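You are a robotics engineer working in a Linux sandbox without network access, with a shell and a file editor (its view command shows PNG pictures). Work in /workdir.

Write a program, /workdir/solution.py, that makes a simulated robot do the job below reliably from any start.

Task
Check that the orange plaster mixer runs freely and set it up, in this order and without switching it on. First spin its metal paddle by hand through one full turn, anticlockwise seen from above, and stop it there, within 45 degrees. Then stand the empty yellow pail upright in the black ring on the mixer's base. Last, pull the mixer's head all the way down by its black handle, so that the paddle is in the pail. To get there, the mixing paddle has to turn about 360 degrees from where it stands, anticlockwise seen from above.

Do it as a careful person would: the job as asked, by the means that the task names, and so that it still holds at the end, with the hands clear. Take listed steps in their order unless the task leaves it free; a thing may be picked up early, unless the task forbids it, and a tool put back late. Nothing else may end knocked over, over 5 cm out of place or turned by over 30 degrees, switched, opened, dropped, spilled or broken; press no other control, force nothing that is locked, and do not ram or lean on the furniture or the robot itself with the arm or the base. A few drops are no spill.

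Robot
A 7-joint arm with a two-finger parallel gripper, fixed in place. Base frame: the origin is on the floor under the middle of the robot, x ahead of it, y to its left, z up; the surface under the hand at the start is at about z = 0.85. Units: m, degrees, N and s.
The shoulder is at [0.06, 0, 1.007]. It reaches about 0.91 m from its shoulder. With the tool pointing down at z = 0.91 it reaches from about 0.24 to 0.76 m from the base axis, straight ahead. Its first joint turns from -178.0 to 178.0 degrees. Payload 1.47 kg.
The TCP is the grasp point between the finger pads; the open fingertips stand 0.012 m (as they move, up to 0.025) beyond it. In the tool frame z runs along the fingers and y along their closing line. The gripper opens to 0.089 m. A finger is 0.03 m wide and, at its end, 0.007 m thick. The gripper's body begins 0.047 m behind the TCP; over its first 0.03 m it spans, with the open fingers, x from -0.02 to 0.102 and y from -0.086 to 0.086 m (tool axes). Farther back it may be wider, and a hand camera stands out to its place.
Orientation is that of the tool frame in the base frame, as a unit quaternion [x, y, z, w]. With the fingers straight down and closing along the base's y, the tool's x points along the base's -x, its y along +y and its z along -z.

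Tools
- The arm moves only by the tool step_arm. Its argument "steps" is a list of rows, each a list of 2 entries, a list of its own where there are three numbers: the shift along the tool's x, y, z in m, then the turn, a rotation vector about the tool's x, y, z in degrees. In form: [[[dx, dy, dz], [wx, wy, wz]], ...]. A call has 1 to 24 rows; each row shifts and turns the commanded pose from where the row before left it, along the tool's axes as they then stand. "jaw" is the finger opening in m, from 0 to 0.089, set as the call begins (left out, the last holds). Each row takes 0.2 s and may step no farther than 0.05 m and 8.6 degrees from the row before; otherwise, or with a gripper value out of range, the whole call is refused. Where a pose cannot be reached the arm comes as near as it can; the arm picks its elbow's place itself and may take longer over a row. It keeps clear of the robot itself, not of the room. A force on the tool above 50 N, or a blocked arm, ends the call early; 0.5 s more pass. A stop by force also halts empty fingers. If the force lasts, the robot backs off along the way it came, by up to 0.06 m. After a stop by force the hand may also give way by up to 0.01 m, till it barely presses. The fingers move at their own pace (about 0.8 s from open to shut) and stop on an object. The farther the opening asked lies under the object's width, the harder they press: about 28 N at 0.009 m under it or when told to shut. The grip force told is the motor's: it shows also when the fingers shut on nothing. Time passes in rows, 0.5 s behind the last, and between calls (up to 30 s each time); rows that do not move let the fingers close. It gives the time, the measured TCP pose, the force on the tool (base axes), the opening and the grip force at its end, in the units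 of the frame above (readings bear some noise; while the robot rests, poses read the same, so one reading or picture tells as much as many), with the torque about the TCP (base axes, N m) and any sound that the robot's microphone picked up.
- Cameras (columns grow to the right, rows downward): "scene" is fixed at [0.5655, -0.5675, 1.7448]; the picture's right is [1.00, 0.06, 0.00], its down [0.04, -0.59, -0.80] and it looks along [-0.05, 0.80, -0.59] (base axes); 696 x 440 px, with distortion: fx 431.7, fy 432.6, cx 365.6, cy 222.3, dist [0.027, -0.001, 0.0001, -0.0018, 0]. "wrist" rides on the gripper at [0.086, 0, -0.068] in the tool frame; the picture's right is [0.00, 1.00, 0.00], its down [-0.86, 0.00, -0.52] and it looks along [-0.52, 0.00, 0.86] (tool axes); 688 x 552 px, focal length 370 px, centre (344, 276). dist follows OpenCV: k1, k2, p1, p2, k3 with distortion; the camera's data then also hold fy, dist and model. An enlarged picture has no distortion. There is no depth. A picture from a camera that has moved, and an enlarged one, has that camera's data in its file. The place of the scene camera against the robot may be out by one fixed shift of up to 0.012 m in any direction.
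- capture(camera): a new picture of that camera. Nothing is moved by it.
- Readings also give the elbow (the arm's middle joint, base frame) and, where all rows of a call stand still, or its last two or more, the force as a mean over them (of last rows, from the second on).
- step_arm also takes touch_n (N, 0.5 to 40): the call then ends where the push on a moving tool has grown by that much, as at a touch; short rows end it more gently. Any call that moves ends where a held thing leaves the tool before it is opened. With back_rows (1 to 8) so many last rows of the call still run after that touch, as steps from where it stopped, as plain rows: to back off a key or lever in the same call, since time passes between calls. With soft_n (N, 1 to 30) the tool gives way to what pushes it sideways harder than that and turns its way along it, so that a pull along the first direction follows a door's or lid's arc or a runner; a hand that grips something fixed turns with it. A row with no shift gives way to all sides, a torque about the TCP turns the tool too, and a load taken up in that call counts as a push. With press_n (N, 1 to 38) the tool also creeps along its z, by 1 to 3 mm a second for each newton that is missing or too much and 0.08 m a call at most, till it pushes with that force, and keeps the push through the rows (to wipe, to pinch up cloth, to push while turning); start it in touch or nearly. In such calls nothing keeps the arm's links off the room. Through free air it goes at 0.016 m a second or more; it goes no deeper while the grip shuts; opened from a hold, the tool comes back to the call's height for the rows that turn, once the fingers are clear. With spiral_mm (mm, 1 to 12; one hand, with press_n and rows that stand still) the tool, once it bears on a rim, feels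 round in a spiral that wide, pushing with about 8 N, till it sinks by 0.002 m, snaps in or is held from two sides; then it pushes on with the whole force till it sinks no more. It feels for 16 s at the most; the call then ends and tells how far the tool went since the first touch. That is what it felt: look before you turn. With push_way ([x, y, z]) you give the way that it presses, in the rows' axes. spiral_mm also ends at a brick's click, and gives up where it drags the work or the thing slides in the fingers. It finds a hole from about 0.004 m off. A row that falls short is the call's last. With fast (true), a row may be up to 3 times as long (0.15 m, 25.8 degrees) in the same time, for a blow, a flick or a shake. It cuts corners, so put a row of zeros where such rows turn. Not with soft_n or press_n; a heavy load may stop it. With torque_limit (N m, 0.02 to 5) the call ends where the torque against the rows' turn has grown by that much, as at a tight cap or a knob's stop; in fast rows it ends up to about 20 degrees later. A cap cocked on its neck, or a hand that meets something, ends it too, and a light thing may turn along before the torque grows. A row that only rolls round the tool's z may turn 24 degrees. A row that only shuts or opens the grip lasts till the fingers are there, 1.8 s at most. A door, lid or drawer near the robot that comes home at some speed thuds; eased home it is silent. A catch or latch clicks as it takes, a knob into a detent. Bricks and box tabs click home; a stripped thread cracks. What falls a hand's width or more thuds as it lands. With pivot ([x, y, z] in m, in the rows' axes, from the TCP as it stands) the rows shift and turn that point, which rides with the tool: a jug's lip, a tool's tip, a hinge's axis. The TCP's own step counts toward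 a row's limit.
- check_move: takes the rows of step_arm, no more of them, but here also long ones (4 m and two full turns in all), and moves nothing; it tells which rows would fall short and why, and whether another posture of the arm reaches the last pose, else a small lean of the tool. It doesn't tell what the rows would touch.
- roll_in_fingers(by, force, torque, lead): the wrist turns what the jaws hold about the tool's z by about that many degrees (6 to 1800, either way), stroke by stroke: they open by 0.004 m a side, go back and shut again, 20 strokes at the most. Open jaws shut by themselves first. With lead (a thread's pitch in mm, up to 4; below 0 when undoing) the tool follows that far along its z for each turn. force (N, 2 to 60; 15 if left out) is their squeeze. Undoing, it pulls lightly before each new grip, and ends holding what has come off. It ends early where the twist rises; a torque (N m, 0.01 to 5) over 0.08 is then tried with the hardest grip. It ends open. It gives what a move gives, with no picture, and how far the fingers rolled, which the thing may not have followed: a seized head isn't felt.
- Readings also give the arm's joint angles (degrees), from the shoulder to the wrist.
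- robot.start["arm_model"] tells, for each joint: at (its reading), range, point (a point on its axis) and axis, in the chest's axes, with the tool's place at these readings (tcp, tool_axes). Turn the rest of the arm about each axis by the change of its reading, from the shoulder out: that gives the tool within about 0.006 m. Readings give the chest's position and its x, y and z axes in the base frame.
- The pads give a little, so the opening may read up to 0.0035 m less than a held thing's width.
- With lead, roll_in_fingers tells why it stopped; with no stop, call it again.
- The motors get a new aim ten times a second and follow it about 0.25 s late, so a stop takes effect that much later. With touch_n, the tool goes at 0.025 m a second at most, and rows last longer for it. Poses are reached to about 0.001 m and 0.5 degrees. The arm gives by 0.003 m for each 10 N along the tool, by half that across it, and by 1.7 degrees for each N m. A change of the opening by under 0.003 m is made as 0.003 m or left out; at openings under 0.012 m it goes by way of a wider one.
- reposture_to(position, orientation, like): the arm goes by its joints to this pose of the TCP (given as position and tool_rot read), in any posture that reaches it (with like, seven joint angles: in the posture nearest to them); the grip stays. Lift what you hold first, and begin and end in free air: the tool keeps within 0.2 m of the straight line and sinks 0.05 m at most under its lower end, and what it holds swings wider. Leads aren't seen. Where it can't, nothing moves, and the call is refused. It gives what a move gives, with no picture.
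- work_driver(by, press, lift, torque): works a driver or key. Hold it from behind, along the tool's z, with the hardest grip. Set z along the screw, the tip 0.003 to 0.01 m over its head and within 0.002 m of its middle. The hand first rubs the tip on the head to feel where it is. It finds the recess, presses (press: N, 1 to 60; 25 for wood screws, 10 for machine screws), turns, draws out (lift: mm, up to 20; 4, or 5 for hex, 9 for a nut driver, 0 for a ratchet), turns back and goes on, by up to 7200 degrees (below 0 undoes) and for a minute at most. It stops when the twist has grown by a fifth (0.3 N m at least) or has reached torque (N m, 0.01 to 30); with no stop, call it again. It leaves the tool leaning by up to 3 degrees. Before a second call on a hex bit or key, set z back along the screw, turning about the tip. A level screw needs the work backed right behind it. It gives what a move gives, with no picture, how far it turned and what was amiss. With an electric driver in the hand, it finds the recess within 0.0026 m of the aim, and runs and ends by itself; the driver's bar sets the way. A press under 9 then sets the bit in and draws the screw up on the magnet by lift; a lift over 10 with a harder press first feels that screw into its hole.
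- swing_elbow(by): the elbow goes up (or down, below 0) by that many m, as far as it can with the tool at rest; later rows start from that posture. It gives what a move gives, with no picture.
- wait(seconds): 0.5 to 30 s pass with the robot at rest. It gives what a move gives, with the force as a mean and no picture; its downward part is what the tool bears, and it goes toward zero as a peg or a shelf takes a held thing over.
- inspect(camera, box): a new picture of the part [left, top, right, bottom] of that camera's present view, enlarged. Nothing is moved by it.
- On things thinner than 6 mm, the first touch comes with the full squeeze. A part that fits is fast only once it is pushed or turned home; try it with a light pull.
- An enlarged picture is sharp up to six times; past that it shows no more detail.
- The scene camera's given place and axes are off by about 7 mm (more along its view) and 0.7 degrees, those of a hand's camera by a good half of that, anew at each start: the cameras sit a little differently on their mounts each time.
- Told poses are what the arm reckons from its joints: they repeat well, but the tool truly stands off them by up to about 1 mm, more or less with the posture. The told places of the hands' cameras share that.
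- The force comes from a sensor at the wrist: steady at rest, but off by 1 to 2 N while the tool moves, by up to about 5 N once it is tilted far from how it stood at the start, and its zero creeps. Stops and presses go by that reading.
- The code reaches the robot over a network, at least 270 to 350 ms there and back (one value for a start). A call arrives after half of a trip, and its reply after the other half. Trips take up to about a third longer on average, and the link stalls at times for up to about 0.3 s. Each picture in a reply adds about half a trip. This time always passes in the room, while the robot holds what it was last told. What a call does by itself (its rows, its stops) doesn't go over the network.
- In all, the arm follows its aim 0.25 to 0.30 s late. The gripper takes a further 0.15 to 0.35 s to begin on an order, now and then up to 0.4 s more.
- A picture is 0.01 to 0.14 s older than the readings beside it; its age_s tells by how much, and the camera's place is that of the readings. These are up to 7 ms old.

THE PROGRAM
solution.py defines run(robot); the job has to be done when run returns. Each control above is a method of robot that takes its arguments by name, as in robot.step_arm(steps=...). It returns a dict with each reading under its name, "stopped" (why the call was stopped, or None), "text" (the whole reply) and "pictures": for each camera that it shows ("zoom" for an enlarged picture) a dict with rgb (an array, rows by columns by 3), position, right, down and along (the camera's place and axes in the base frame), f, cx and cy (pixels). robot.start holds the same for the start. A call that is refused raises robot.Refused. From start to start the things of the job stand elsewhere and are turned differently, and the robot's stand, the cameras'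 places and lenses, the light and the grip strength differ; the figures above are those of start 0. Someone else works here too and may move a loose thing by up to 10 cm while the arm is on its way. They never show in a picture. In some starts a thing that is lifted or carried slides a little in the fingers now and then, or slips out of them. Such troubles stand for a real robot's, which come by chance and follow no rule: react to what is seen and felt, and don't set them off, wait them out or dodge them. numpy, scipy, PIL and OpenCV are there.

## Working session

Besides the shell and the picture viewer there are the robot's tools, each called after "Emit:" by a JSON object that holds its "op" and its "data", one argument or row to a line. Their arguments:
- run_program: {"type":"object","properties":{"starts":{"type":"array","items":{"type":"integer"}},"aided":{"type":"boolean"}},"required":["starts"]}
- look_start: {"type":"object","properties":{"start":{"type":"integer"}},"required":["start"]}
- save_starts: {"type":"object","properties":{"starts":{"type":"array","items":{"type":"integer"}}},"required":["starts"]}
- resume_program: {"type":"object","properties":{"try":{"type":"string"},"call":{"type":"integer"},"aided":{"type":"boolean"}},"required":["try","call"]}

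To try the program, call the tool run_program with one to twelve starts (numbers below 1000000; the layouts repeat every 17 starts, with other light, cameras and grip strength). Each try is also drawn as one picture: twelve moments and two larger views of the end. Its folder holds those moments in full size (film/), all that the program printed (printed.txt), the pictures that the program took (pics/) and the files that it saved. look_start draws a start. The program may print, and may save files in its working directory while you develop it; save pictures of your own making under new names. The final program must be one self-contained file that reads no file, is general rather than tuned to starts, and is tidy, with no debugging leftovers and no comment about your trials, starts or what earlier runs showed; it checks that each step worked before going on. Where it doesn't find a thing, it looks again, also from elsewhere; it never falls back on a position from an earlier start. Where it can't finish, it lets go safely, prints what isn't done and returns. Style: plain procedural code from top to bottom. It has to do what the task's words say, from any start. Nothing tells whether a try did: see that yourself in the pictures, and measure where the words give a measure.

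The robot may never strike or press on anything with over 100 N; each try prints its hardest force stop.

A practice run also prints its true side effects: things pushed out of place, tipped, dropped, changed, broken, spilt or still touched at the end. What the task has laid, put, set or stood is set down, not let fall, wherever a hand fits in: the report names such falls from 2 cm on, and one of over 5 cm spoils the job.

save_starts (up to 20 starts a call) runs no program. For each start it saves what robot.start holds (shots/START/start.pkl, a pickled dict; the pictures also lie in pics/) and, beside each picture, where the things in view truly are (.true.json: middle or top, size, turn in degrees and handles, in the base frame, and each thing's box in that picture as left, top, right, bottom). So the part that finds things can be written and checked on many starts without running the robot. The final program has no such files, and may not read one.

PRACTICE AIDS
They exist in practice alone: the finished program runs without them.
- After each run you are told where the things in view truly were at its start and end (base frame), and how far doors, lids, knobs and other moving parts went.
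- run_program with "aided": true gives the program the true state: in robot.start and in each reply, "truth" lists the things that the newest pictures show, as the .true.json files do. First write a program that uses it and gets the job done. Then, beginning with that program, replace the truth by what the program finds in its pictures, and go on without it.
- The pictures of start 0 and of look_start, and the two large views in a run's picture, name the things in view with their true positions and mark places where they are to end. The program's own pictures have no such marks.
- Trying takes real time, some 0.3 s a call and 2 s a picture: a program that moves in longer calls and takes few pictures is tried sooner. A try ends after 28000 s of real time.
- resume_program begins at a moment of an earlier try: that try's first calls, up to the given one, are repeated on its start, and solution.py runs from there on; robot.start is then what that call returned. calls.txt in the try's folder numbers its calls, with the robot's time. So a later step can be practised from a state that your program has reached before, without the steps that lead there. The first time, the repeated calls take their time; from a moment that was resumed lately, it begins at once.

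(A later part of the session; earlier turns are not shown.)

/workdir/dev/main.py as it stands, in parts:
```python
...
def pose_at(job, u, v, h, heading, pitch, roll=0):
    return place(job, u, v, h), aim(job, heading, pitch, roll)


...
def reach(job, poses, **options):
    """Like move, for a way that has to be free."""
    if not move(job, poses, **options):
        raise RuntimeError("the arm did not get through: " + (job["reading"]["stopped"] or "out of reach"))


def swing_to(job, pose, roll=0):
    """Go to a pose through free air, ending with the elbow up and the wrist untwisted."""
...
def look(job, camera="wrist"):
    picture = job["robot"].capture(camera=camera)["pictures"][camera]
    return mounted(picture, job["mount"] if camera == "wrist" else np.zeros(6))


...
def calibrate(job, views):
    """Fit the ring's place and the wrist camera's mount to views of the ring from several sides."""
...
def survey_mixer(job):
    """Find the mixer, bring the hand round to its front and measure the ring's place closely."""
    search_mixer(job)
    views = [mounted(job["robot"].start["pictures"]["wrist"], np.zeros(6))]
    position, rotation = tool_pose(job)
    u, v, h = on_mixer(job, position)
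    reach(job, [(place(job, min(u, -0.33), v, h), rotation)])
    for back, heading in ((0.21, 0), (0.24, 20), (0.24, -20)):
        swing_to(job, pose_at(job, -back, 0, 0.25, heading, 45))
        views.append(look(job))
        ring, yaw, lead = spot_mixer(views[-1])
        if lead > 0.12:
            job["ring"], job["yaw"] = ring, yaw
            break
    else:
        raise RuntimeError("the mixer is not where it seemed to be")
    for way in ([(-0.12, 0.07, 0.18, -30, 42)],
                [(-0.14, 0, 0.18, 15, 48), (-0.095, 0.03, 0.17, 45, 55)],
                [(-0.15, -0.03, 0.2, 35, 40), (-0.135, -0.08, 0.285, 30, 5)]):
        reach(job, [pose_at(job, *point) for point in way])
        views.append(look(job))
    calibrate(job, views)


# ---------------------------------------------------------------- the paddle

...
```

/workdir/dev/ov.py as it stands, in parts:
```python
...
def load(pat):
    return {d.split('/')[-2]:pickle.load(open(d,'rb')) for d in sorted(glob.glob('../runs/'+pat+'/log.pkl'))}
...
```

Emit:
{"op": "run_program", "data": {
  "starts": [2,8,9,10,12,13,14,15,16],
  "aided": true
}}

```text
start 2: the program ran to its end; ended at 140 s after 77 calls; force stops 0; side effects: none; picture: runs/012_start2/film.png
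truly, at the start (base frame, m): mixing paddle middle [0.438, 0.438, 1.192], turned to 0.0 degrees (shut 0.0, open 360.0); mixing pail middle [0.116, 0.445, 0.925], turned 106.0 degrees; mixer base top [0.438, 0.438, 0.87], turned -45.0 degrees; mixer head middle [0.452, 0.452, 1.38], slid to 0.24 (shut 0.0, open 0.24); mixer switch middle [0.431, 0.283, 0.881], turned to -0.0 degrees (shut 0.0, open 50.0)
truly, at the end (base frame, m): mixing paddle middle [0.438, 0.438, 0.952], turned to 360.1 degrees (shut 0.0, open 360.0); mixing pail middle [0.439, 0.439, 0.945], turned 109.0 degrees; mixer base top [0.438, 0.438, 0.87], turned -45.0 degrees; mixer head middle [0.452, 0.452, 1.14], slid to 0.0 (shut 0.0, open 0.24); mixer switch middle [0.431, 0.283, 0.881], turned to -0.0 degrees (shut 0.0, open 50.0)
truly, parts that move: mixing paddle turns from 0 (shut) to 360 (open) degrees: 0 at the start, 0 to 360.1 on the way, 360.1 at the end; mixer head slides from 0 (shut) to 240 (open) mm: 240 at the start, 0 to 240 on the way, 0 at the end; mixer switch turns from 0 (shut) to 50 (open) degrees: -0 at the start, -0 to -0 on the way, -0 at the end; kitchen scale tare button slides from 0 (shut) to 2 (open) mm: -0 at the start, -0 to -0 on the way, -0 at the end
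The paddle has turned 361 degrees.
The pail stands in the ring.
The head is all the way down.

start 8: the program ran to its end; ended at 150 s after 79 calls; force stops 0; side effects: none; picture: runs/012_start8/film.png
truly, at the start (base frame, m): mixing paddle middle [0.62, 0.1, 1.192], turned to 0.0 degrees (shut 0.0, open 360.0); mixing pail middle [0.55, 0.401, 0.925], turned 176.0 degrees; mixer base top [0.62, 0.1, 0.87], turned -90.0 degrees; mixer head middle [0.64, 0.1, 1.38], slid to 0.24 (shut 0.0, open 0.24); mixer switch middle [0.505, -0.005, 0.881], turned to -0.0 degrees (shut 0.0, open 50.0)
truly, at the end (base frame, m): mixing paddle middle [0.62, 0.1, 0.952], turned to 361.6 degrees (shut 0.0, open 360.0); mixing pail middle [0.62, 0.099, 0.945], turned -179.0 degrees; mixer head middle [0.64, 0.1, 1.14], slid to 0.0 (shut 0.0, open 0.24); mixer switch middle [0.505, -0.005, 0.881], turned to -0.0 degrees (shut 0.0, open 50.0)
truly, parts that move: mixing paddle turns from 0 (shut) to 360 (open) degrees: 0 at the start, 0 to 361.6 on the way, 361.6 at the end; mixer head slides from 0 (shut) to 240 (open) mm: 240 at the start, 0 to 240 on the way, 0 at the end; mixer switch turns from 0 (shut) to 50 (open) degrees: -0 at the start, -0 to -0 on the way, -0 at the end; kitchen scale tare button slides from 0 (shut) to 2 (open) mm: -0 at the start, -0 to -0 on the way, -0 at the end
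The paddle has turned 360 degrees.
The pail stands in the ring.
The head is all the way down.

start 9: the program ran to its end; ended at 150 s after 79 calls; force stops 0; side effects: none; picture: runs/012_start9/film.png
truly, at the start (base frame, m): mixing paddle middle [0.72, 0.1, 1.192], turned to 0.0 degrees (shut 0.0, open 360.0); mixing pail middle [0.577, 0.415, 0.925], turned 105.0 degrees; mixer base top [0.72, 0.1, 0.87], turned -90.0 degrees; mixer head middle [0.74, 0.1, 1.38], slid to 0.24 (shut 0.0, open 0.24); mixer switch middle [0.605, -0.005, 0.881], turned to -0.0 degrees (shut 0.0, open 50.0)
truly, at the end (base frame, m): mixing paddle middle [0.72, 0.1, 0.952], turned to 359.6 degrees (shut 0.0, open 360.0); mixing pail middle [0.72, 0.1, 0.945], turned 110.0 degrees; mixer head middle [0.74, 0.1, 1.14], slid to 0.0 (shut 0.0, open 0.24); mixer switch middle [0.605, -0.005, 0.881], turned to -0.0 degrees (shut 0.0, open 50.0); measuring jug middle [0.85, 0.314, 0.922], turned 110.0 degrees
truly, parts that move: mixing paddle turns from 0 (shut) to 360 (open) degrees: 0 at the start, 0 to 359.6 on the way, 359.6 at the end; mixer head slides from 0 (shut) to 240 (open) mm: 240 at the start, 0 to 240 on the way, 0 at the end; mixer switch turns from 0 (shut) to 50 (open) degrees: -0 at the start, -0 to -0 on the way, -0 at the end; kitchen scale tare button slides from 0 (shut) to 2 (open) mm: -0 at the start, -0 to -0 on the way, -0 at the end
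The paddle has turned 360 degrees.
The pail stands in the ring.
The head is all the way down.

start 10: the program ran to its end; ended at 137 s after 79 calls; force stops 0; side effects: none; picture: runs/012_start10/film.png
truly, at the start (base frame, m): mixing paddle middle [0.67, 0.0, 1.192], turned to 0.0 degrees (shut 0.0, open 360.0); mixing pail middle [0.526, 0.267, 0.925], turned -24.0 degrees; mixer base top [0.67, 0.0, 0.87], turned -90.0 degrees; mixer head middle [0.69, 0.0, 1.38], slid to 0.24 (shut 0.0, open 0.24); mixer switch middle [0.555, -0.105, 0.881], turned to -0.0 degrees (shut 0.0, open 50.0)
truly, at the end (base frame, m): mixing paddle middle [0.67, 0.0, 0.952], turned to 360.7 degrees (shut 0.0, open 360.0); mixing pail middle [0.67, 0.0, 0.945], turned -26.0 degrees; mixer head middle [0.69, 0.0, 1.14], slid to 0.0 (shut 0.0, open 0.24); mixer switch middle [0.555, -0.105, 0.881], turned to -0.0 degrees (shut 0.0, open 50.0)
truly, parts that move: mixing paddle turns from 0 (shut) to 360 (open) degrees: 0 at the start, 0 to 360.7 on the way, 360.7 at the end; mixer head slides from 0 (shut) to 240 (open) mm: 240 at the start, 0 to 240 on the way, 0 at the end; mixer switch turns from 0 (shut) to 50 (open) degrees: -0 at the start, -0 to -0 on the way, -0 at the end; kitchen scale tare button slides from 0 (shut) to 2 (open) mm: -0 at the start, -0 to -0 on the way, -0 at the end
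The paddle has turned 360 degrees.
The pail stands in the ring.
The head is all the way down.

start 12: the program ran to its end; ended at 149 s after 77 calls; force stops 0; side effects: none; picture: runs/012_start12/film.png
truly, at the start (base frame, m): mixing paddle middle [0.67, 0.1, 1.192], turned to 0.0 degrees (shut 0.0, open 360.0); mixing pail middle [0.587, 0.423, 0.925], turned 71.0 degrees; mixer base top [0.67, 0.1, 0.87], turned -90.0 degrees; mixer head middle [0.69, 0.1, 1.38], slid to 0.24 (shut 0.0, open 0.24); mixer switch middle [0.555, -0.005, 0.881], turned to -0.0 degrees (shut 0.0, open 50.0)
truly, at the end (base frame, m): mixing paddle middle [0.67, 0.1, 0.952], turned to 361.5 degrees (shut 0.0, open 360.0); mixing pail middle [0.671, 0.1, 0.945], turned 79.0 degrees; mixer head middle [0.69, 0.1, 1.14], slid to 0.0 (shut 0.0, open 0.24); mixer switch middle [0.555, -0.005, 0.881], turned to -0.0 degrees (shut 0.0, open 50.0)
truly, parts that move: mixing paddle turns from 0 (shut) to 360 (open) degrees: 0 at the start, 0 to 361.5 on the way, 361.5 at the end; mixer head slides from 0 (shut) to 240 (open) mm: 240 at the start, 0 to 240 on the way, 0 at the end; mixer switch turns from 0 (shut) to 50 (open) degrees: -0 at the start, -0 to -0 on the way, -0 at the end; kitchen scale tare button slides from 0 (shut) to 2 (open) mm: -0 at the start, -0 to -0 on the way, -0 at the end
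The paddle has turned 360 degrees.
The pail stands in the ring.
The head is all the way down.

start 13: the program ran to its end; ended at 138 s after 77 calls; force stops 0; side effects: none; picture: runs/012_start13/film.png
truly, at the start (base frame, m): mixing paddle middle [0.67, 0.05, 1.192], turned to 0.0 degrees (shut 0.0, open 360.0); mixing pail middle [0.433, 0.261, 0.925], turned -137.0 degrees; mixer base top [0.67, 0.05, 0.87], turned -90.0 degrees; mixer head middle [0.69, 0.05, 1.38], slid to 0.24 (shut 0.0, open 0.24); mixer switch middle [0.555, -0.055, 0.881], turned to -0.0 degrees (shut 0.0, open 50.0)
truly, at the end (base frame, m): mixing paddle middle [0.67, 0.05, 0.952], turned to 360.2 degrees (shut 0.0, open 360.0); mixing pail middle [0.671, 0.05, 0.945], turned -135.0 degrees; mixer head middle [0.69, 0.05, 1.14], slid to 0.0 (shut 0.0, open 0.24); mixer switch middle [0.555, -0.055, 0.881], turned to -0.0 degrees (shut 0.0, open 50.0)
truly, parts that move: mixing paddle turns from 0 (shut) to 360 (open) degrees: 0 at the start, 0 to 360.2 on the way, 360.2 at the end; mixer head slides from 0 (shut) to 240 (open) mm: 240 at the start, 0 to 240 on the way, 0 at the end; mixer switch turns from 0 (shut) to 50 (open) degrees: -0 at the start, -0 to -0 on the way, -0 at the end; kitchen scale tare button slides from 0 (shut) to 2 (open) mm: -0 at the start, -0 to -0 on the way, -0 at the end
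The paddle has turned 359 degrees.
The pail stands in the ring.
The head is all the way down.

start 14: the program ran to its end; ended at 145 s after 77 calls; force stops 0; side effects: none; picture: runs/012_start14/film.png
truly, at the start (base frame, m): mixing paddle middle [0.62, 0.05, 1.192], turned to 0.0 degrees (shut 0.0, open 360.0); mixing pail middle [0.453, 0.336, 0.925], turned 80.0 degrees; mixer base top [0.62, 0.05, 0.87], turned -90.0 degrees; mixer head middle [0.64, 0.05, 1.38], slid to 0.24 (shut 0.0, open 0.24); mixer switch middle [0.505, -0.055, 0.881], turned to -0.0 degrees (shut 0.0, open 50.0)
truly, at the end (base frame, m): mixing paddle middle [0.62, 0.05, 0.952], turned to 358.9 degrees (shut 0.0, open 360.0); mixing pail middle [0.62, 0.05, 0.945], turned 82.0 degrees; mixer head middle [0.64, 0.05, 1.14], slid to 0.0 (shut 0.0, open 0.24); mixer switch middle [0.505, -0.055, 0.881], turned to -0.0 degrees (shut 0.0, open 50.0)
truly, parts that move: mixing paddle turns from 0 (shut) to 360 (open) degrees: 0 at the start, 0 to 358.9 on the way, 358.9 at the end; mixer head slides from 0 (shut) to 240 (open) mm: 240 at the start, 0 to 240 on the way, 0 at the end; mixer switch turns from 0 (shut) to 50 (open) degrees: -0 at the start, -0 to -0 on the way, -0 at the end; kitchen scale tare button slides from 0 (shut) to 2 (open) mm: -0 at the start, -0 to -0 on the way, -0 at the end
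The paddle has turned 358 degrees.
The pail stands in the ring.
The head is all the way down.

start 15: the program ran to its end; ended at 66 s after 32 calls; force stops 0; side effects: none; picture: runs/012_start15/film.png
truly, at the start (base frame, m): mixing paddle middle [0.474, 0.544, 1.192], turned to 0.0 degrees (shut 0.0, open 360.0); mixing pail middle [0.127, 0.647, 0.925], turned 73.0 degrees; mixer base top [0.474, 0.544, 0.87], turned -45.0 degrees; mixer head middle [0.488, 0.558, 1.38], slid to 0.24 (shut 0.0, open 0.24)
truly, at the end (base frame, m): mixing paddle middle [0.474, 0.544, 1.192], turned to 248.7 degrees (shut 0.0, open 360.0); mixing pail middle [0.127, 0.647, 0.925], turned 73.0 degrees; mixer base top [0.474, 0.544, 0.87], turned -45.0 degrees; mixer head middle [0.488, 0.558, 1.38], slid to 0.24 (shut 0.0, open 0.24); mixer switch middle [0.467, 0.389, 0.881], turned to -0.0 degrees (shut 0.0, open 50.0)
truly, parts that move: mixing paddle turns from 0 (shut) to 360 (open) degrees: 0 at the start, 0 to 248.7 on the way, 248.7 at the end; mixer head slides from 0 (shut) to 240 (open) mm: 240 at the start, 240 to 240 on the way, 240 at the end; mixer switch turns from 0 (shut) to 50 (open) degrees: -0 at the start, -0 to -0 on the way, -0 at the end; kitchen scale tare button slides from 0 (shut) to 2 (open) mm: -0 at the start, -0 to -0 on the way, -0 at the end
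Not done: spinning the paddle, standing the pail in the ring, pulling the head down (the arm did not get through: out of reach).

start 16: the program ran to its end; ended at 151 s after 87 calls; force stops 0; side effects: none; picture: runs/012_start16/film.png
truly, at the start (base frame, m): mixing paddle middle [0.67, 0.05, 1.192], turned to 0.0 degrees (shut 0.0, open 360.0); mixing pail middle [0.453, 0.322, 0.925], turned -62.0 degrees; mixer base top [0.67, 0.05, 0.87], turned -90.0 degrees; mixer head middle [0.69, 0.05, 1.38], slid to 0.24 (shut 0.0, open 0.24); mixer switch middle [0.555, -0.055, 0.881], turned to -0.0 degrees (shut 0.0, open 50.0)
truly, at the end (base frame, m): mixing paddle middle [0.67, 0.05, 0.952], turned to 363.8 degrees (shut 0.0, open 360.0); mixing pail middle [0.669, 0.049, 0.945], turned -62.0 degrees; mixer head middle [0.69, 0.05, 1.14], slid to 0.0 (shut 0.0, open 0.24); mixer switch middle [0.555, -0.055, 0.881], turned to -0.0 degrees (shut 0.0, open 50.0)
truly, parts that move: mixing paddle turns from 0 (shut) to 360 (open) degrees: 0 at the start, 0 to 363.8 on the way, 363.8 at the end; mixer head slides from 0 (shut) to 240 (open) mm: 240 at the start, 0 to 240 on the way, 0 at the end; mixer switch turns from 0 (shut) to 50 (open) degrees: -0 at the start, -0 to -0 on the way, -0 at the end; kitchen scale tare button slides from 0 (shut) to 2 (open) mm: -0 at the start, -0 to -0 on the way, -0 at the end
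The paddle has turned 364 degrees.
The pail stands in the ring.
The head is all the way down.
```

```bash
cd /workdir && cat runs/012_start15/trace.txt | cut -c1-330; grep -h -c "" runs/012*/trace.txt; grep -n "False\|none\|reach" runs/012*/trace.txt | cut -c1-250 | grep -v "force on the tool changed"
```

```text
   move survey_mixer<<module> 1.2 True [-0.4849 -0.2651  0.3595] [52, -38, -26, 100, -18, 114, -157] [0.0, 0.0, -0.1] 0.0889 0.0  
   swing 5.7  [-0.21   -0.0004  0.2499] [54, -33, 1, 142, -13, 27, 19] [0.4, -1.6, 2.8] 0.0889 0.1  
   move survey_mixer<<module> 7.9 True [-0.1203  0.0714  0.1806] [27, 3, 48, 114, -58, 52, 93] [0.3, -2.3, 2.7] 0.0889 0.1  
   move survey_mixer<<module> 11.2 True [-0.0949  0.0293  0.1695] [59, 3, -7, 113, 33, 40, -59] [0.0, -0.6, 1.8] 0.0889 0.0  
   move survey_mixer<<module> 14.1 True [-0.1344 -0.08    0.2852] [68, -21, -28, 134, 111, 33, -129] [-1.1, -3.2, 4.8] 0.0889 0.1  
CAL [0.4734 0.5448 0.8701] 44.5 [-0.6  0.8  0.1] [ 0.8 -2.1  4.1  0.9  7.2  8.6]
   jaw 18.3 0.0 [-0.1414 -0.0767  0.2846] [68, -21, -28, 134, 111, 33, -129] [-1.0, -3.5, 5.0] 0.0 22.5  
   move wing_angle<wing_angle 19.6 True [-0.1182 -0.053   0.2855] [68, -16, -22, 129, 128, 26, -140] [-0.6, -3.5, 5.0] 0.0 22.7  
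WING 90.0 90.0
   move push_wing<spin_paddle 21.2 True [-0.1041 -0.0398  0.2925] [66, -13, -15, 124, 147, 18, -153] [-0.8, -3.4, 5.1] 0.0 22.1  
   move push_wing<spin_paddle 26.8 True [ 0.0116 -0.0337  0.2905] [61, 10, -17, 103, 120, 34, -124] [-0.8, -3.4, 4.9] 0.0 22.7  
   move push_wing<spin_paddle 28.2 True [-0.0414 -0.062   0.2961] [59, -1, -18, 115, 117, 35, -125] [-0.8, -3.5, 4.9] 0.0 22.0  
   move wing_angle<wing_angle 29.5 True [-0.119  -0.0525  0.2849] [64, -16, -18, 130, 128, 27, -139] [-0.5, -3.7, 5.2] 0.0 22.8  
WING 159.0 158.7
   move push_wing<spin_paddle 33.5 True [-0.1037  0.0338  0.2918] [-16, -32, 68, 122, 156, 19, -129] [-0.4, -4.0, 5.0] 0.0 22.5  
   move push_wing<spin_paddle 41.0 True [-0.0396 -0.0377  0.2905] [-36, -8, 82, 114, 139, 26, -135] [-0.5, -3.5, 4.8] 0.0 22.6  
   move push_wing<spin_paddle 42.2 True [-0.0967 -0.0553  0.2971] [-16, -25, 55, 128, 133, 36, -120] [-0.7, -3.3, 5.1] 0.0 22.2  
   move wing_angle<wing_angle 43.4 True [-0.1177 -0.0524  0.2845] [-13, -26, 48, 133, 127, 47, -118] [-1.0, -3.4, 5.0] 0.0 23.0  
WING 73.0 73.5
   move push_wing<spin_paddle 45.3 True [-0.105  -0.0311  0.2917] [-15, -29, 58, 129, 141, 32, -122] [-0.6, -3.6, 5.2] 0.0 22.7  
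   move push_wing<spin_paddle 51.1 True [ 0.012  -0.0327  0.2919] [-73, -23, 107, 106, 126, 48, -114] [-0.3, -3.5, 5.0] 0.0 22.1  
   move push_wing<spin_paddle 53.2 True [-0.0407 -0.0591  0.2969] [-58, 3, 101, 114, 116, 33, -127] [-0.6, -3.2, 4.8] 0.0 22.1  
   move wing_angle<wing_angle 55.3 True [-0.1183 -0.0543  0.2856] [-74, 26, 127, 126, 134, 14, -157] [-0.4, -3.3, 4.9] 0.0 22.8  
WING 160.0 158.7
   move push_wing<spin_paddle 58.2 False [-0.1079  0.0131  0.291 ] [-119, 12, 175, 122, 174, 15, -175] [-0.6, -3.4, 4.8] 0.0 23.1  ['out of reach, approached as far as the arm can: row 3 (row 3: joint 3, 5, 7 at its end (1 is at the shoulder); short by 0.02 m and 3.0 degrees)']
   jaw 61.1 0.04 [-0.1077  0.0131  0.2908] [-119, 12, 175, 122, 174, 15, -175] [-0.6, -3.7, 4.8] 0.0402 0.1  
   move <module><_run_code 66.0 True [-0.1848 -0.0046  0.2973] [-120, 28, 176, 134, 174, 12, -176] [-0.7, -3.7, 5.2] 0.0402 0.1  
73
72
72
72
27
83
72
75
75
runs/012_start14/trace.txt:68:   move lower_head<<module> 135.6 False [-0.1094  0.0004  0.264 ] [3, -38, 4, 148, -10, 17, 105] [10.4, -1.5, 10.7] 0.0197 28.1  
runs/012_start15/trace.txt:25:   move push_wing<spin_paddle 58.2 False [-0.1079  0.0131  0.291 ] [-119, 12, 175, 122, 174, 15, -175] [-0.6, -3.4, 4.8] 0.0 23.1  ['out of reach, approached as far as the arm can: row 3 (row 3: joint 3, 5, 7 at its end 
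runs/012_start16/trace.txt:79:   move lower_head<<module> 142.7 False [-0.11    0.0004  0.264 ] [-1, -27, 6, 141, -10, 13, 104] [0.8, -0.4, 10.6] 0.0197 28.2  
runs/012_start2/trace.txt:68:   move lower_head<<module> 131.5 False [-1.100e-01 -2.000e-04  2.636e-01] [45, -34, 5, 146, -5, 14, 99] [6.4, 4.3, 10.7] 0.0196 26.1  
runs/012_start8/trace.txt:71:   move lower_head<<module> 140.3 False [-1.106e-01 -1.000e-04  2.642e-01] [6, -36, 8, 145, -22, 20, 122] [5.3, -4.6, 10.9] 0.02 23.9  
runs/012_start9/trace.txt:71:   move lower_head<<module> 141.7 False [-1.103e-01 -2.000e-04  2.667e-01] [-6, -15, 16, 129, -24, 15, 122] [2.3, -1.8, 10.9] 0.0196 28.4  
```

View /workdir/runs/012_start15/film.png

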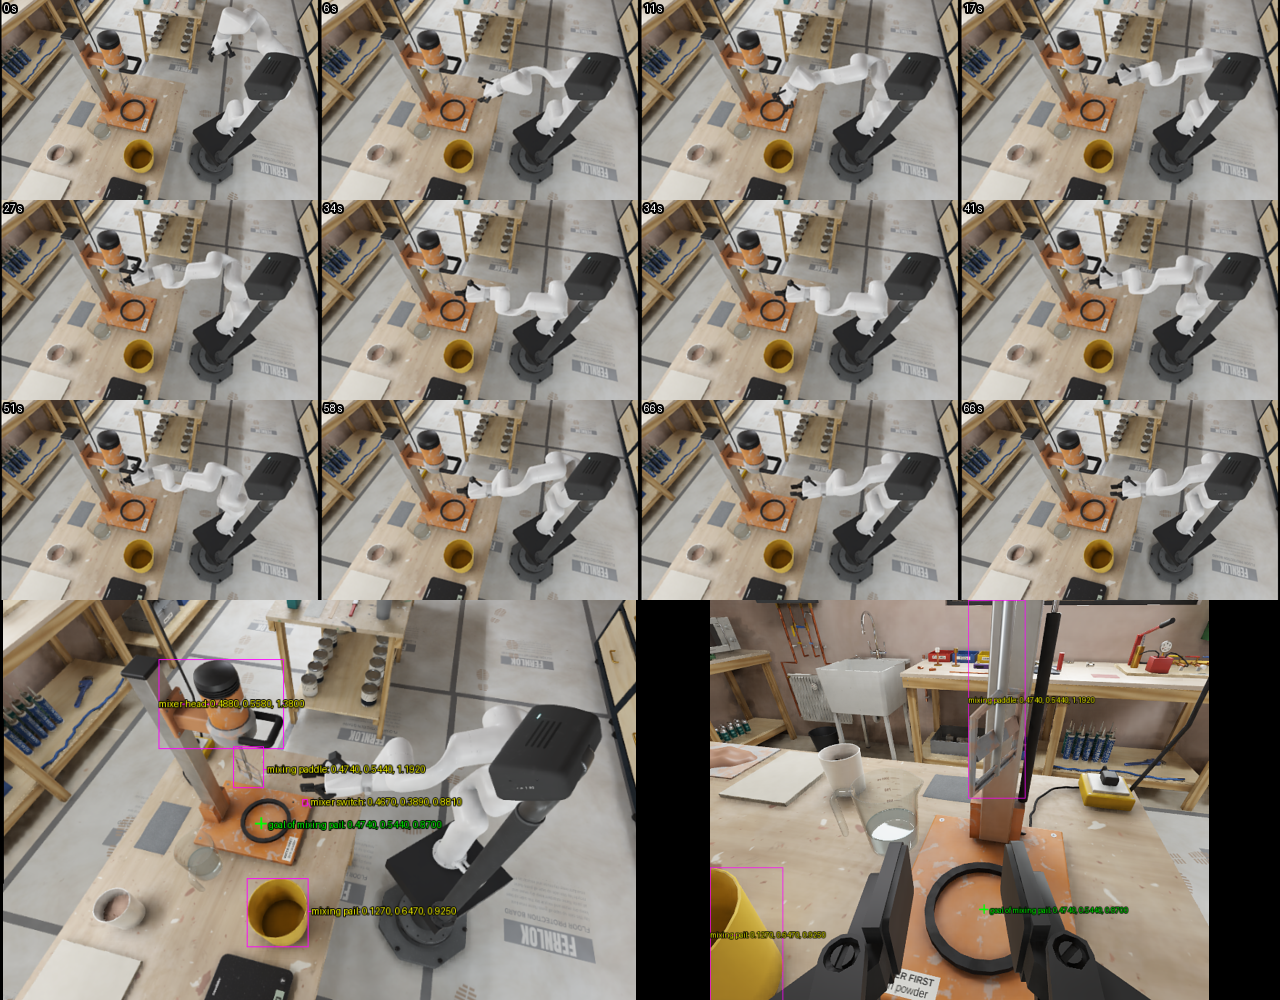

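```bash
cd /workdir && for d in runs/010* runs/012*; do echo == $d; grep -E "survey|swing|wing_angle|spin_paddle<<" $d/trace.txt | head -15 | sed -E 's/.*\] (\[[-0-9, ]*\]) .*/\1/' | tr '\n' ' '; echo; done; cat dev/kin.py
```

```text
== runs/010_start1
[92, -47, -33, 97, -28, 121, -127] [24, -50, -12, 150, -30, 37, 28] [-1, -14, 24, 131, -50, 42, 87] [72, -24, -64, 127, 1, 37, -42] [60, -68, -64, 152, -7, -6, -50] [64, -56, -62, 154, -3, -22, -45] [63, -55, -63, 154, -9, -21, -39] [61, -49, -67, 153, -27, -23, -22] [60, -47, -68, 152, -36, -24, -13] [45, -19, -67, 143, -66, -45, 30] [34, -12, -58, 142, -66, -51, 35] [29, -21, -56, 146, -72, -47, 34] [-11, -48, 15, 149, 28, 35, -23] [5, -47, 4, 119, -5, 57, 100] 
== runs/010_start3
[52, -38, -26, 99, -18, 115, -157] [57, -50, 6, 151, -12, 36, 24] [18, -26, 55, 132, -30, 41, 79] [97, -20, -40, 133, 11, 33, -42] [101, -65, -54, 161, 5, -13, -53] [106, -55, -52, 160, 9, -26, -48] [103, -52, -54, 161, -3, -26, -37] [98, -45, -56, 160, -23, -28, -18] [90, -36, -56, 156, -44, -33, 5] [67, -21, -40, 153, -57, -46, 26] [58, -19, -33, 152, -59, -48, 30] [55, -25, -35, 155, -66, -47, 33] [66, -52, -5, 153, -14, 36, 15] [56, -50, 7, 120, -10, 61, 109] 
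== runs/010_start4
[52, -38, -26, 100, -18, 114, -156] [58, -53, 7, 152, -13, 38, 27] [18, -27, 53, 134, -30, 38, 77] [101, -21, -44, 133, 10, 34, -44] [102, -67, -56, 159, 6, -9, -56] [107, -57, -53, 160, 10, -24, -50] [105, -54, -55, 160, -1, -24, -41] [101, -49, -58, 159, -21, -25, -23] [98, -44, -59, 158, -34, -27, -10] [80, -25, -52, 152, -59, -42, 23] [70, -20, -44, 150, -61, -47, 29] [66, -28, -45, 154, -70, -44, 32] [67, -53, -7, 153, -15, 35, 13] [56, -51, 6, 120, -9, 60, 107] 
== runs/010_start5
[96, -42, -42, 91, -31, 119, -134] [15, -37, -6, 144, -22, 30, 24] [-10, -4, 33, 121, -54, 44, 87] [38, 1, -36, 115, 36, 44, -65] [73, -63, -59, 137, 65, -8, -114] [90, -73, -59, 138, 55, -32, -111] [89, -72, -59, 138, 54, -32, -109] [88, -70, -60, 139, 52, -30, -106] [87, -69, -60, 139, 51, -29, -104] [86, -68, -60, 140, 48, -28, -100] [86, -67, -61, 140, 47, -28, -99] [77, -69, -56, 144, 51, -25, -101] [-6, -35, 11, 143, 20, 28, -19] [5, -39, 3, 115, -6, 52, 100] 
== runs/010_start6
[76, -35, -30, 97, -19, 113, -137] [10, -44, 7, 148, -13, 33, 26] [-30, -20, 56, 129, -36, 39, 80] [53, -13, -42, 127, 20, 36, -52] [64, -66, -57, 155, 18, -12, -68] [74, -58, -58, 153, 20, -27, -64] [73, -56, -58, 154, 16, -26, -59] [70, -53, -60, 154, 5, -26, -48] [69, -50, -62, 154, -6, -26, -38] [65, -44, -65, 153, -25, -28, -19] [62, -38, -66, 151, -36, -30, -5] [53, -46, -62, 156, -41, -24, -5] [-9, -47, 19, 148, 28, 34, -19] [9, -46, 6, 118, -8, 56, 105] 
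== runs/010_start7
[90, -50, -27, 102, -24, 123, -122] [11, -60, 0, 156, -11, 41, 15] [-22, -33, 44, 141, -26, 35, 72] [54, -29, -46, 136, 0, 36, -40] [48, -73, -57, 160, -3, -2, -51] [52, -62, -53, 162, 1, -18, -46] [51, -60, -56, 162, -8, -18, -39] [48, -56, -60, 160, -32, -19, -18] [48, -53, -63, 159, -45, -21, -6] [26, -26, -52, 151, -71, -44, 31] [16, -21, -45, 150, -71, -49, 34] [14, -28, -47, 152, -80, -48, 39] [6, -59, 1, 156, 5, 38, -6] [9, -55, 3, 122, -8, 62, 102] 
== runs/012_start10
[78, -45, -32, 98, -25, 120, -138] [-16, -50, 12, 151, 23, 35, -18] [-41, -31, 53, 138, -20, 27, 61] [44, -14, -46, 126, 23, 42, -62] [54, -67, -59, 148, 31, 4, -84] [63, -65, -57, 149, 33, -13, -82] [62, -65, -59, 150, 25, -13, -76] [62, -64, -59, 150, 22, -13, -72] [62, -64, -61, 151, 17, -13, -69] [62, -64, -62, 151, 12, -13, -63] [61, -64, -62, 151, 9, -13, -61] [52, -67, -58, 155, 9, -8, -60] [-8, -47, 4, 150, 23, 35, -28] [-1, -48, 1, 120, 2, 56, 89] 
== runs/012_start12
[77, -35, -30, 97, -18, 113, -137] [10, -44, 8, 147, -14, 34, 27] [-31, -19, 57, 128, -38, 41, 83] [51, -13, -40, 127, 21, 36, -51] [64, -65, -56, 156, 17, -14, -65] [74, -55, -57, 154, 20, -29, -61] [72, -53, -59, 155, 11, -29, -53] [69, -48, -60, 155, -2, -29, -39] [66, -45, -62, 155, -12, -29, -29] [57, -33, -63, 152, -38, -34, 0] [45, -22, -57, 149, -50, -41, 18] [39, -30, -54, 153, -55, -37, 17] [-10, -48, 21, 148, 28, 34, -17] [10, -45, 7, 118, -10, 57, 108] 
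== runs/012_start13
[95, -42, -41, 92, -30, 119, -133] [18, -39, -10, 145, -25, 31, 24] [-8, -15, 31, 131, -47, 42, 86] [67, -21, -60, 128, 5, 36, -44] [58, -67, -62, 154, -2, -8, -52] [64, -56, -61, 154, 1, -22, -48] [63, -54, -62, 154, -5, -22, -42] [61, -50, -66, 153, -23, -23, -24] [60, -48, -67, 153, -30, -24, -18] [49, -25, -68, 145, -62, -39, 23] [36, -16, -58, 144, -64, -48, 31] [31, -23, -58, 147, -71, -45, 32] [-13, -48, 16, 149, 29, 35, -24] [5, -47, 4, 119, -5, 57, 100] 
== runs/012_start14
[90, -50, -27, 102, -24, 122, -121] [11, -61, -1, 156, -11, 41, 14] [-22, -34, 45, 142, -25, 34, 70] [52, -29, -46, 136, 3, 36, -41] [48, -73, -57, 160, 0, -1, -54] [52, -62, -53, 162, 3, -17, -48] [51, -61, -55, 162, -6, -17, -41] [49, -57, -60, 161, -29, -18, -20] [49, -55, -62, 160, -39, -20, -12] [34, -32, -58, 151, -71, -38, 28] [22, -24, -50, 150, -73, -47, 34] [18, -30, -51, 152, -81, -46, 38] [6, -59, 1, 155, 5, 39, -6] [9, -55, 3, 122, -7, 62, 102] 
== runs/012_start15
[52, -38, -26, 100, -18, 114, -157] [54, -33, 1, 142, -13, 27, 19] [27, 3, 48, 114, -58, 52, 93] [59, 3, -7, 113, 33, 40, -59] [68, -21, -28, 134, 111, 33, -129] [68, -16, -22, 129, 128, 26, -140] [64, -16, -18, 130, 128, 27, -139] [-13, -26, 48, 133, 127, 47, -118] [-74, 26, 127, 126, 134, 14, -157] 
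== runs/012_start16
[93, -46, -35, 96, -28, 120, -128] [21, -47, -8, 149, -26, 35, 29] [-7, -16, 29, 132, -48, 40, 85] [68, -23, -62, 127, 3, 37, -44] [58, -68, -64, 153, -4, -5, -53] [65, -56, -62, 154, 0, -21, -48] [64, -55, -63, 154, -5, -21, -42] [62, -51, -66, 153, -24, -22, -25] [62, -49, -68, 152, -30, -23, -19] [53, -28, -71, 144, -64, -37, 22] [38, -15, -61, 143, -65, -49, 32] [32, -23, -59, 146, -72, -45, 33] [-11, -48, 15, 149, 28, 35, -24] [5, -47, 4, 119, -5, 56, 100] 
== runs/012_start2
[66, -36, -23, 100, -14, 113, -138] [57, -50, -2, 151, -14, 35, 18] [20, -29, 45, 139, -29, 33, 72] [101, -25, -50, 132, 6, 37, -45] [97, -71, -59, 157, 3, -2, -58] [101, -62, -56, 159, 6, -17, -53] [101, -61, -58, 159, -1, -17, -47] [99, -58, -61, 158, -18, -18, -32] [99, -57, -63, 157, -26, -17, -25] [96, -48, -68, 152, -58, -23, 6] [84, -28, -64, 148, -70, -40, 28] [79, -36, -63, 149, -82, -36, 35] [48, -55, 1, 154, 9, 36, -11] [50, -53, 3, 122, -4, 60, 98] 
== runs/012_start8
[75, -42, -22, 102, -17, 116, -129] [23, -57, 0, 154, -22, 43, 32] [-9, -21, 41, 132, -40, 47, 88] [60, -27, -46, 136, -3, 33, -31] [51, -65, -55, 164, -11, -13, -38] [52, -51, -48, 164, -5, -27, -31] [48, -46, -49, 164, -20, -29, -17] [35, -35, -47, 159, -46, -35, 11] [16, -26, -34, 156, -56, -44, 26] [-1, -22, -19, 155, -58, -50, 33] [-6, -21, -14, 155, -60, -52, 35] [-9, -26, -18, 158, -67, -53, 38] [16, -56, 3, 154, -7, 37, 12] [15, -52, 8, 120, -13, 63, 114] 
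== runs/012_start9
[100, -39, -44, 90, -29, 117, -131] [6, -35, 8, 142, -12, 29, 23] [-30, 3, 62, 115, -58, 54, 94] [16, 1, -8, 115, 33, 39, -57] [29, -25, -29, 136, 113, 28, -132] [27, -20, -23, 132, 132, 23, -144] [21, -20, -18, 132, 131, 24, -142] [-72, -46, 57, 139, 132, 60, -105] [-75, -48, 58, 140, 132, 63, -104] [-76, -51, 59, 140, 134, 65, -102] [-77, -52, 59, 140, 133, 66, -101] [-73, -55, 53, 146, 131, 68, -100] [25, -33, -10, 142, -20, 27, 19] [5, -36, 10, 113, -9, 53, 109] 
import numpy as np, pickle, json
from scipy.spatial.transform import Rotation as Rot
from lib import *
def load(s):
    d=pickle.load(open(f'/workdir/shots/{s}/start.pkl','rb'))
    d['truth']={x['name']:x for x in json.load(open(f'/workdir/shots/{s}/pics/000_scene.true.json'))['things']}
    return d
def fk(m,q,chest=np.array([0,0,1.007])):
    R=np.eye(3); t=chest.copy(); pts=[]; ax=[]
    for a,p,d in zip(m['axis'],m['point'],np.radians(np.array(q)-m['at'])):
        a=np.array(a);p=np.array(p)
        pts.append(R@p+t); ax.append(R@a)
        Q=Rot.from_rotvec(a/np.linalg.norm(a)*d).as_matrix()
        t=t+R@(p-Q@p); R=R@Q
    return R@np.array(m['tcp'])+t, R@np.array(m['tool_axes']).T, np.array(pts), np.array(ax)
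def ik(m,p,R,q0,it=100):
    q=np.array(q0,float); rg=np.array(m['range'])
    for _ in range(it):
        P,Q,pts,ax=fk(m,q)
        e=np.r_[p-P,0.3*Rot.from_matrix(R@Q.T).as_rotvec()]
        if np.linalg.norm(e)<1e-4: break
        J=np.vstack([np.cross(ax,P-pts).T,0.3*ax.T])
        dq=np.degrees(J.T@np.linalg.solve(J@J.T+1e-4*np.eye(6),e))
        q=np.clip(q+dq*min(1,15/np.abs(dq).max()),rg[:,0],rg[:,1])
    return q,np.linalg.norm(e)
if __name__=='__main__':
    np.set_printoptions(precision=4,suppress=True,linewidth=150)
    m=load(0)['arm_model']
    for x in fk(m,np.zeros(7)): print(x)
    for s in range(17):
        d=load(s); p,R=pose(d); c=d['pictures']['wrist']
        print(s,R.T@(c['position']-p),R.T@c['along'],R.T@c['right'],c['f'],c['cx'],c['cy'],c['rgb'].shape, 'dist' in c)
    for yaw in [0,-30,30]:
      for pitch in [90,45,0,-30]:
        for roll in [0,180]:
            q,e=ik(m,np.array([0.65,0.05,1.15]),tool(yaw,pitch,roll),[0,0,0,60,0,0,0 if roll==0 else -170])
            print(yaw,pitch,roll,q.round(0),round(e,4),fk(m,q)[2][[3,5]].round(2).tolist())
```

```bash
cd /workdir && python - <<'E'
s=open('dev/main.py').read()
old=s[s.index("    for way in ([(-0.12, 0.07, 0.18, -30, 42)],"):s.index("# ---------------------------------------------------------------- the paddle")]
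new='''    for way in ([(-0.12, 0.07, 0.18, -30, 42)], [(-0.14, 0, 0.18, 15, 48), (-0.095, 0.03, 0.17, 45, 55)]):
        reach(job, [pose_at(job, *point) for point in way])
        views.append(look(job))
    reach(job, [pose_at(job, -0.2, -0.03, 0.24, 15, 45)])
    swing_to(job, pose_at(job, -0.135, -0.08, 0.285, 30, 5))
    calibrate(job, views + [look(job)])


'''
s=s.replace(old,new)
open('dev/main.py','w').write(s)
E
cat > dev/only_paddle.py <<'E'

def place_pail(job): pass
def lower_head(job): pass
E
cat dev/main.py dev/tail.py dev/only_paddle.py > solution.py; python -c "import solution"; python - <<'E'
import pickle
m=pickle.load(open('/workdir/shots/0/start.pkl','rb'))['arm_model']; print(m['range'])
E
```

```text
[[-175.0, 175.0], [-116.0, 118.0], [-175.0, 175.0], [-3.0, 181.0], [-175.0, 175.0], [-95.0, 178.0], [-175.0, 175.0]]
```

Emit:
{"op": "run_program", "data": {
  "starts": [15,9,5,8,14,2],
  "aided": true
}}

```text
start 15: the program ran to its end; ended at 80 s after 41 calls; force stops 0; side effects: none; picture: runs/013_start15/film.png
truly, at the start (base frame, m): mixing paddle middle [0.474, 0.544, 1.192], turned to 0.0 degrees (shut 0.0, open 360.0); mixing pail middle [0.127, 0.647, 0.925], turned 73.0 degrees; mixer base top [0.474, 0.544, 0.87], turned -45.0 degrees; mixer head middle [0.488, 0.558, 1.38], slid to 0.24 (shut 0.0, open 0.24)
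truly, at the end (base frame, m): mixing paddle middle [0.474, 0.544, 1.192], turned to 360.2 degrees (shut 0.0, open 360.0); mixing pail middle [0.127, 0.647, 0.925], turned 73.0 degrees; mixer base top [0.474, 0.544, 0.87], turned -45.0 degrees; mixer head middle [0.488, 0.558, 1.38], slid to 0.24 (shut 0.0, open 0.24); mixer switch middle [0.467, 0.389, 0.881], turned to -0.0 degrees (shut 0.0, open 50.0)
truly, parts that move: mixing paddle turns from 0 (shut) to 360 (open) degrees: 0 at the start, 0 to 360.2 on the way, 360.2 at the end; mixer head slides from 0 (shut) to 240 (open) mm: 240 at the start, 240 to 240 on the way, 240 at the end; mixer switch turns from 0 (shut) to 50 (open) degrees: -0 at the start, -0 to -0 on the way, -0 at the end
The paddle has turned 361 degrees.

start 9: the program ran to its end; ended at 80 s after 41 calls; force stops 0; side effects: none; picture: runs/013_start9/film.png
truly, at the start (base frame, m): mixing paddle middle [0.72, 0.1, 1.192], turned to 0.0 degrees (shut 0.0, open 360.0); mixing pail middle [0.577, 0.415, 0.925], turned 105.0 degrees; mixer base top [0.72, 0.1, 0.87], turned -90.0 degrees; mixer head middle [0.74, 0.1, 1.38], slid to 0.24 (shut 0.0, open 0.24); mixer switch middle [0.605, -0.005, 0.881], turned to -0.0 degrees (shut 0.0, open 50.0)
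truly, at the end (base frame, m): mixing paddle middle [0.72, 0.1, 1.192], turned to 361.0 degrees (shut 0.0, open 360.0); mixing pail middle [0.577, 0.415, 0.925], turned 105.0 degrees; mixer base top [0.72, 0.1, 0.87], turned -90.0 degrees; mixer head middle [0.74, 0.1, 1.38], slid to 0.24 (shut 0.0, open 0.24); mixer switch middle [0.605, -0.005, 0.881], turned to -0.0 degrees (shut 0.0, open 50.0); measuring jug middle [0.85, 0.314, 0.922], turned 110.0 degrees
truly, parts that move: mixing paddle turns from 0 (shut) to 360 (open) degrees: 0 at the start, 0 to 361 on the way, 361 at the end; mixer head slides from 0 (shut) to 240 (open) mm: 240 at the start, 240 to 240 on the way, 240 at the end; mixer switch turns from 0 (shut) to 50 (open) degrees: -0 at the start, -0 to -0 on the way, -0 at the end
The paddle has turned 361 degrees.

start 5: the program ran to its end; ended at 84 s after 41 calls; force stops 0; side effects: none; picture: runs/013_start5/film.png
truly, at the start (base frame, m): mixing paddle middle [0.72, 0.05, 1.192], turned to 0.0 degrees (shut 0.0, open 360.0); mixing pail middle [0.651, 0.322, 0.925], turned -71.0 degrees; mixer base top [0.72, 0.05, 0.87], turned -90.0 degrees; mixer head middle [0.74, 0.05, 1.38], slid to 0.24 (shut 0.0, open 0.24); mixer switch middle [0.605, -0.055, 0.881], turned to -0.0 degrees (shut 0.0, open 50.0)
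truly, at the end (base frame, m): mixing paddle middle [0.72, 0.05, 1.192], turned to 360.7 degrees (shut 0.0, open 360.0); mixing pail middle [0.651, 0.322, 0.925], turned -71.0 degrees; mixer base top [0.72, 0.05, 0.87], turned -90.0 degrees; mixer head middle [0.74, 0.05, 1.38], slid to 0.24 (shut 0.0, open 0.24); mixer switch middle [0.605, -0.055, 0.881], turned to -0.0 degrees (shut 0.0, open 50.0)
truly, parts that move: mixing paddle turns from 0 (shut) to 360 (open) degrees: 0 at the start, 0 to 360.7 on the way, 360.7 at the end; mixer head slides from 0 (shut) to 240 (open) mm: 240 at the start, 240 to 240 on the way, 240 at the end; mixer switch turns from 0 (shut) to 50 (open) degrees: -0 at the start, -0 to -0 on the way, -0 at the end
The paddle has turned 360 degrees.

start 8: the program ran to its end; ended at 82 s after 41 calls; force stops 0; side effects: none; picture: runs/013_start8/film.png
truly, at the start (base frame, m): mixing paddle middle [0.62, 0.1, 1.192], turned to 0.0 degrees (shut 0.0, open 360.0); mixing pail middle [0.55, 0.401, 0.925], turned 176.0 degrees; mixer base top [0.62, 0.1, 0.87], turned -90.0 degrees; mixer head middle [0.64, 0.1, 1.38], slid to 0.24 (shut 0.0, open 0.24); mixer switch middle [0.505, -0.005, 0.881], turned to -0.0 degrees (shut 0.0, open 50.0)
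truly, at the end (base frame, m): mixing paddle middle [0.62, 0.1, 1.192], turned to 359.9 degrees (shut 0.0, open 360.0); mixing pail middle [0.55, 0.401, 0.925], turned 176.0 degrees; mixer base top [0.62, 0.1, 0.87], turned -90.0 degrees; mixer head middle [0.64, 0.1, 1.38], slid to 0.24 (shut 0.0, open 0.24); mixer switch middle [0.505, -0.005, 0.881], turned to -0.0 degrees (shut 0.0, open 50.0)
truly, parts that move: mixing paddle turns from 0 (shut) to 360 (open) degrees: 0 at the start, 0 to 359.9 on the way, 359.9 at the end; mixer head slides from 0 (shut) to 240 (open) mm: 240 at the start, 240 to 240 on the way, 240 at the end; mixer switch turns from 0 (shut) to 50 (open) degrees: -0 at the start, -0 to -0 on the way, -0 at the end
The paddle has turned 360 degrees.

start 14: the program ran to its end; ended at 82 s after 41 calls; force stops 0; side effects: none; picture: runs/013_start14/film.png
truly, at the start (base frame, m): mixing paddle middle [0.62, 0.05, 1.192], turned to 0.0 degrees (shut 0.0, open 360.0); mixing pail middle [0.453, 0.336, 0.925], turned 80.0 degrees; mixer base top [0.62, 0.05, 0.87], turned -90.0 degrees; mixer head middle [0.64, 0.05, 1.38], slid to 0.24 (shut 0.0, open 0.24); mixer switch middle [0.505, -0.055, 0.881], turned to -0.0 degrees (shut 0.0, open 50.0)
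truly, at the end (base frame, m): mixing paddle middle [0.62, 0.05, 1.192], turned to 359.3 degrees (shut 0.0, open 360.0); mixing pail middle [0.453, 0.336, 0.925], turned 80.0 degrees; mixer base top [0.62, 0.05, 0.87], turned -90.0 degrees; mixer head middle [0.64, 0.05, 1.38], slid to 0.24 (shut 0.0, open 0.24); mixer switch middle [0.505, -0.055, 0.881], turned to -0.0 degrees (shut 0.0, open 50.0)
truly, parts that move: mixing paddle turns from 0 (shut) to 360 (open) degrees: 0 at the start, 0 to 359.3 on the way, 359.3 at the end; mixer head slides from 0 (shut) to 240 (open) mm: 240 at the start, 240 to 240 on the way, 240 at the end; mixer switch turns from 0 (shut) to 50 (open) degrees: -0 at the start, -0 to -0 on the way, -0 at the end
The paddle has turned 359 degrees.

start 2: the program ran to its end; ended at 79 s after 41 calls; force stops 0; side effects: none; picture: runs/013_start2/film.png
truly, at the start (base frame, m): mixing paddle middle [0.438, 0.438, 1.192], turned to 0.0 degrees (shut 0.0, open 360.0); mixing pail middle [0.116, 0.445, 0.925], turned 106.0 degrees; mixer base top [0.438, 0.438, 0.87], turned -45.0 degrees; mixer head middle [0.452, 0.452, 1.38], slid to 0.24 (shut 0.0, open 0.24); mixer switch middle [0.431, 0.283, 0.881], turned to -0.0 degrees (shut 0.0, open 50.0)
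truly, at the end (base frame, m): mixing paddle middle [0.438, 0.438, 1.192], turned to 360.2 degrees (shut 0.0, open 360.0); mixing pail middle [0.116, 0.445, 0.925], turned 106.0 degrees; mixer base top [0.438, 0.438, 0.87], turned -45.0 degrees; mixer head middle [0.452, 0.452, 1.38], slid to 0.24 (shut 0.0, open 0.24); mixer switch middle [0.431, 0.283, 0.881], turned to -0.0 degrees (shut 0.0, open 50.0)
truly, parts that move: mixing paddle turns from 0 (shut) to 360 (open) degrees: 0 at the start, 0 to 360.2 on the way, 360.2 at the end; mixer head slides from 0 (shut) to 240 (open) mm: 240 at the start, 240 to 240 on the way, 240 at the end; mixer switch turns from 0 (shut) to 50 (open) degrees: -0 at the start, -0 to -0 on the way, -0 at the end
The paddle has turned 361 degrees.
```

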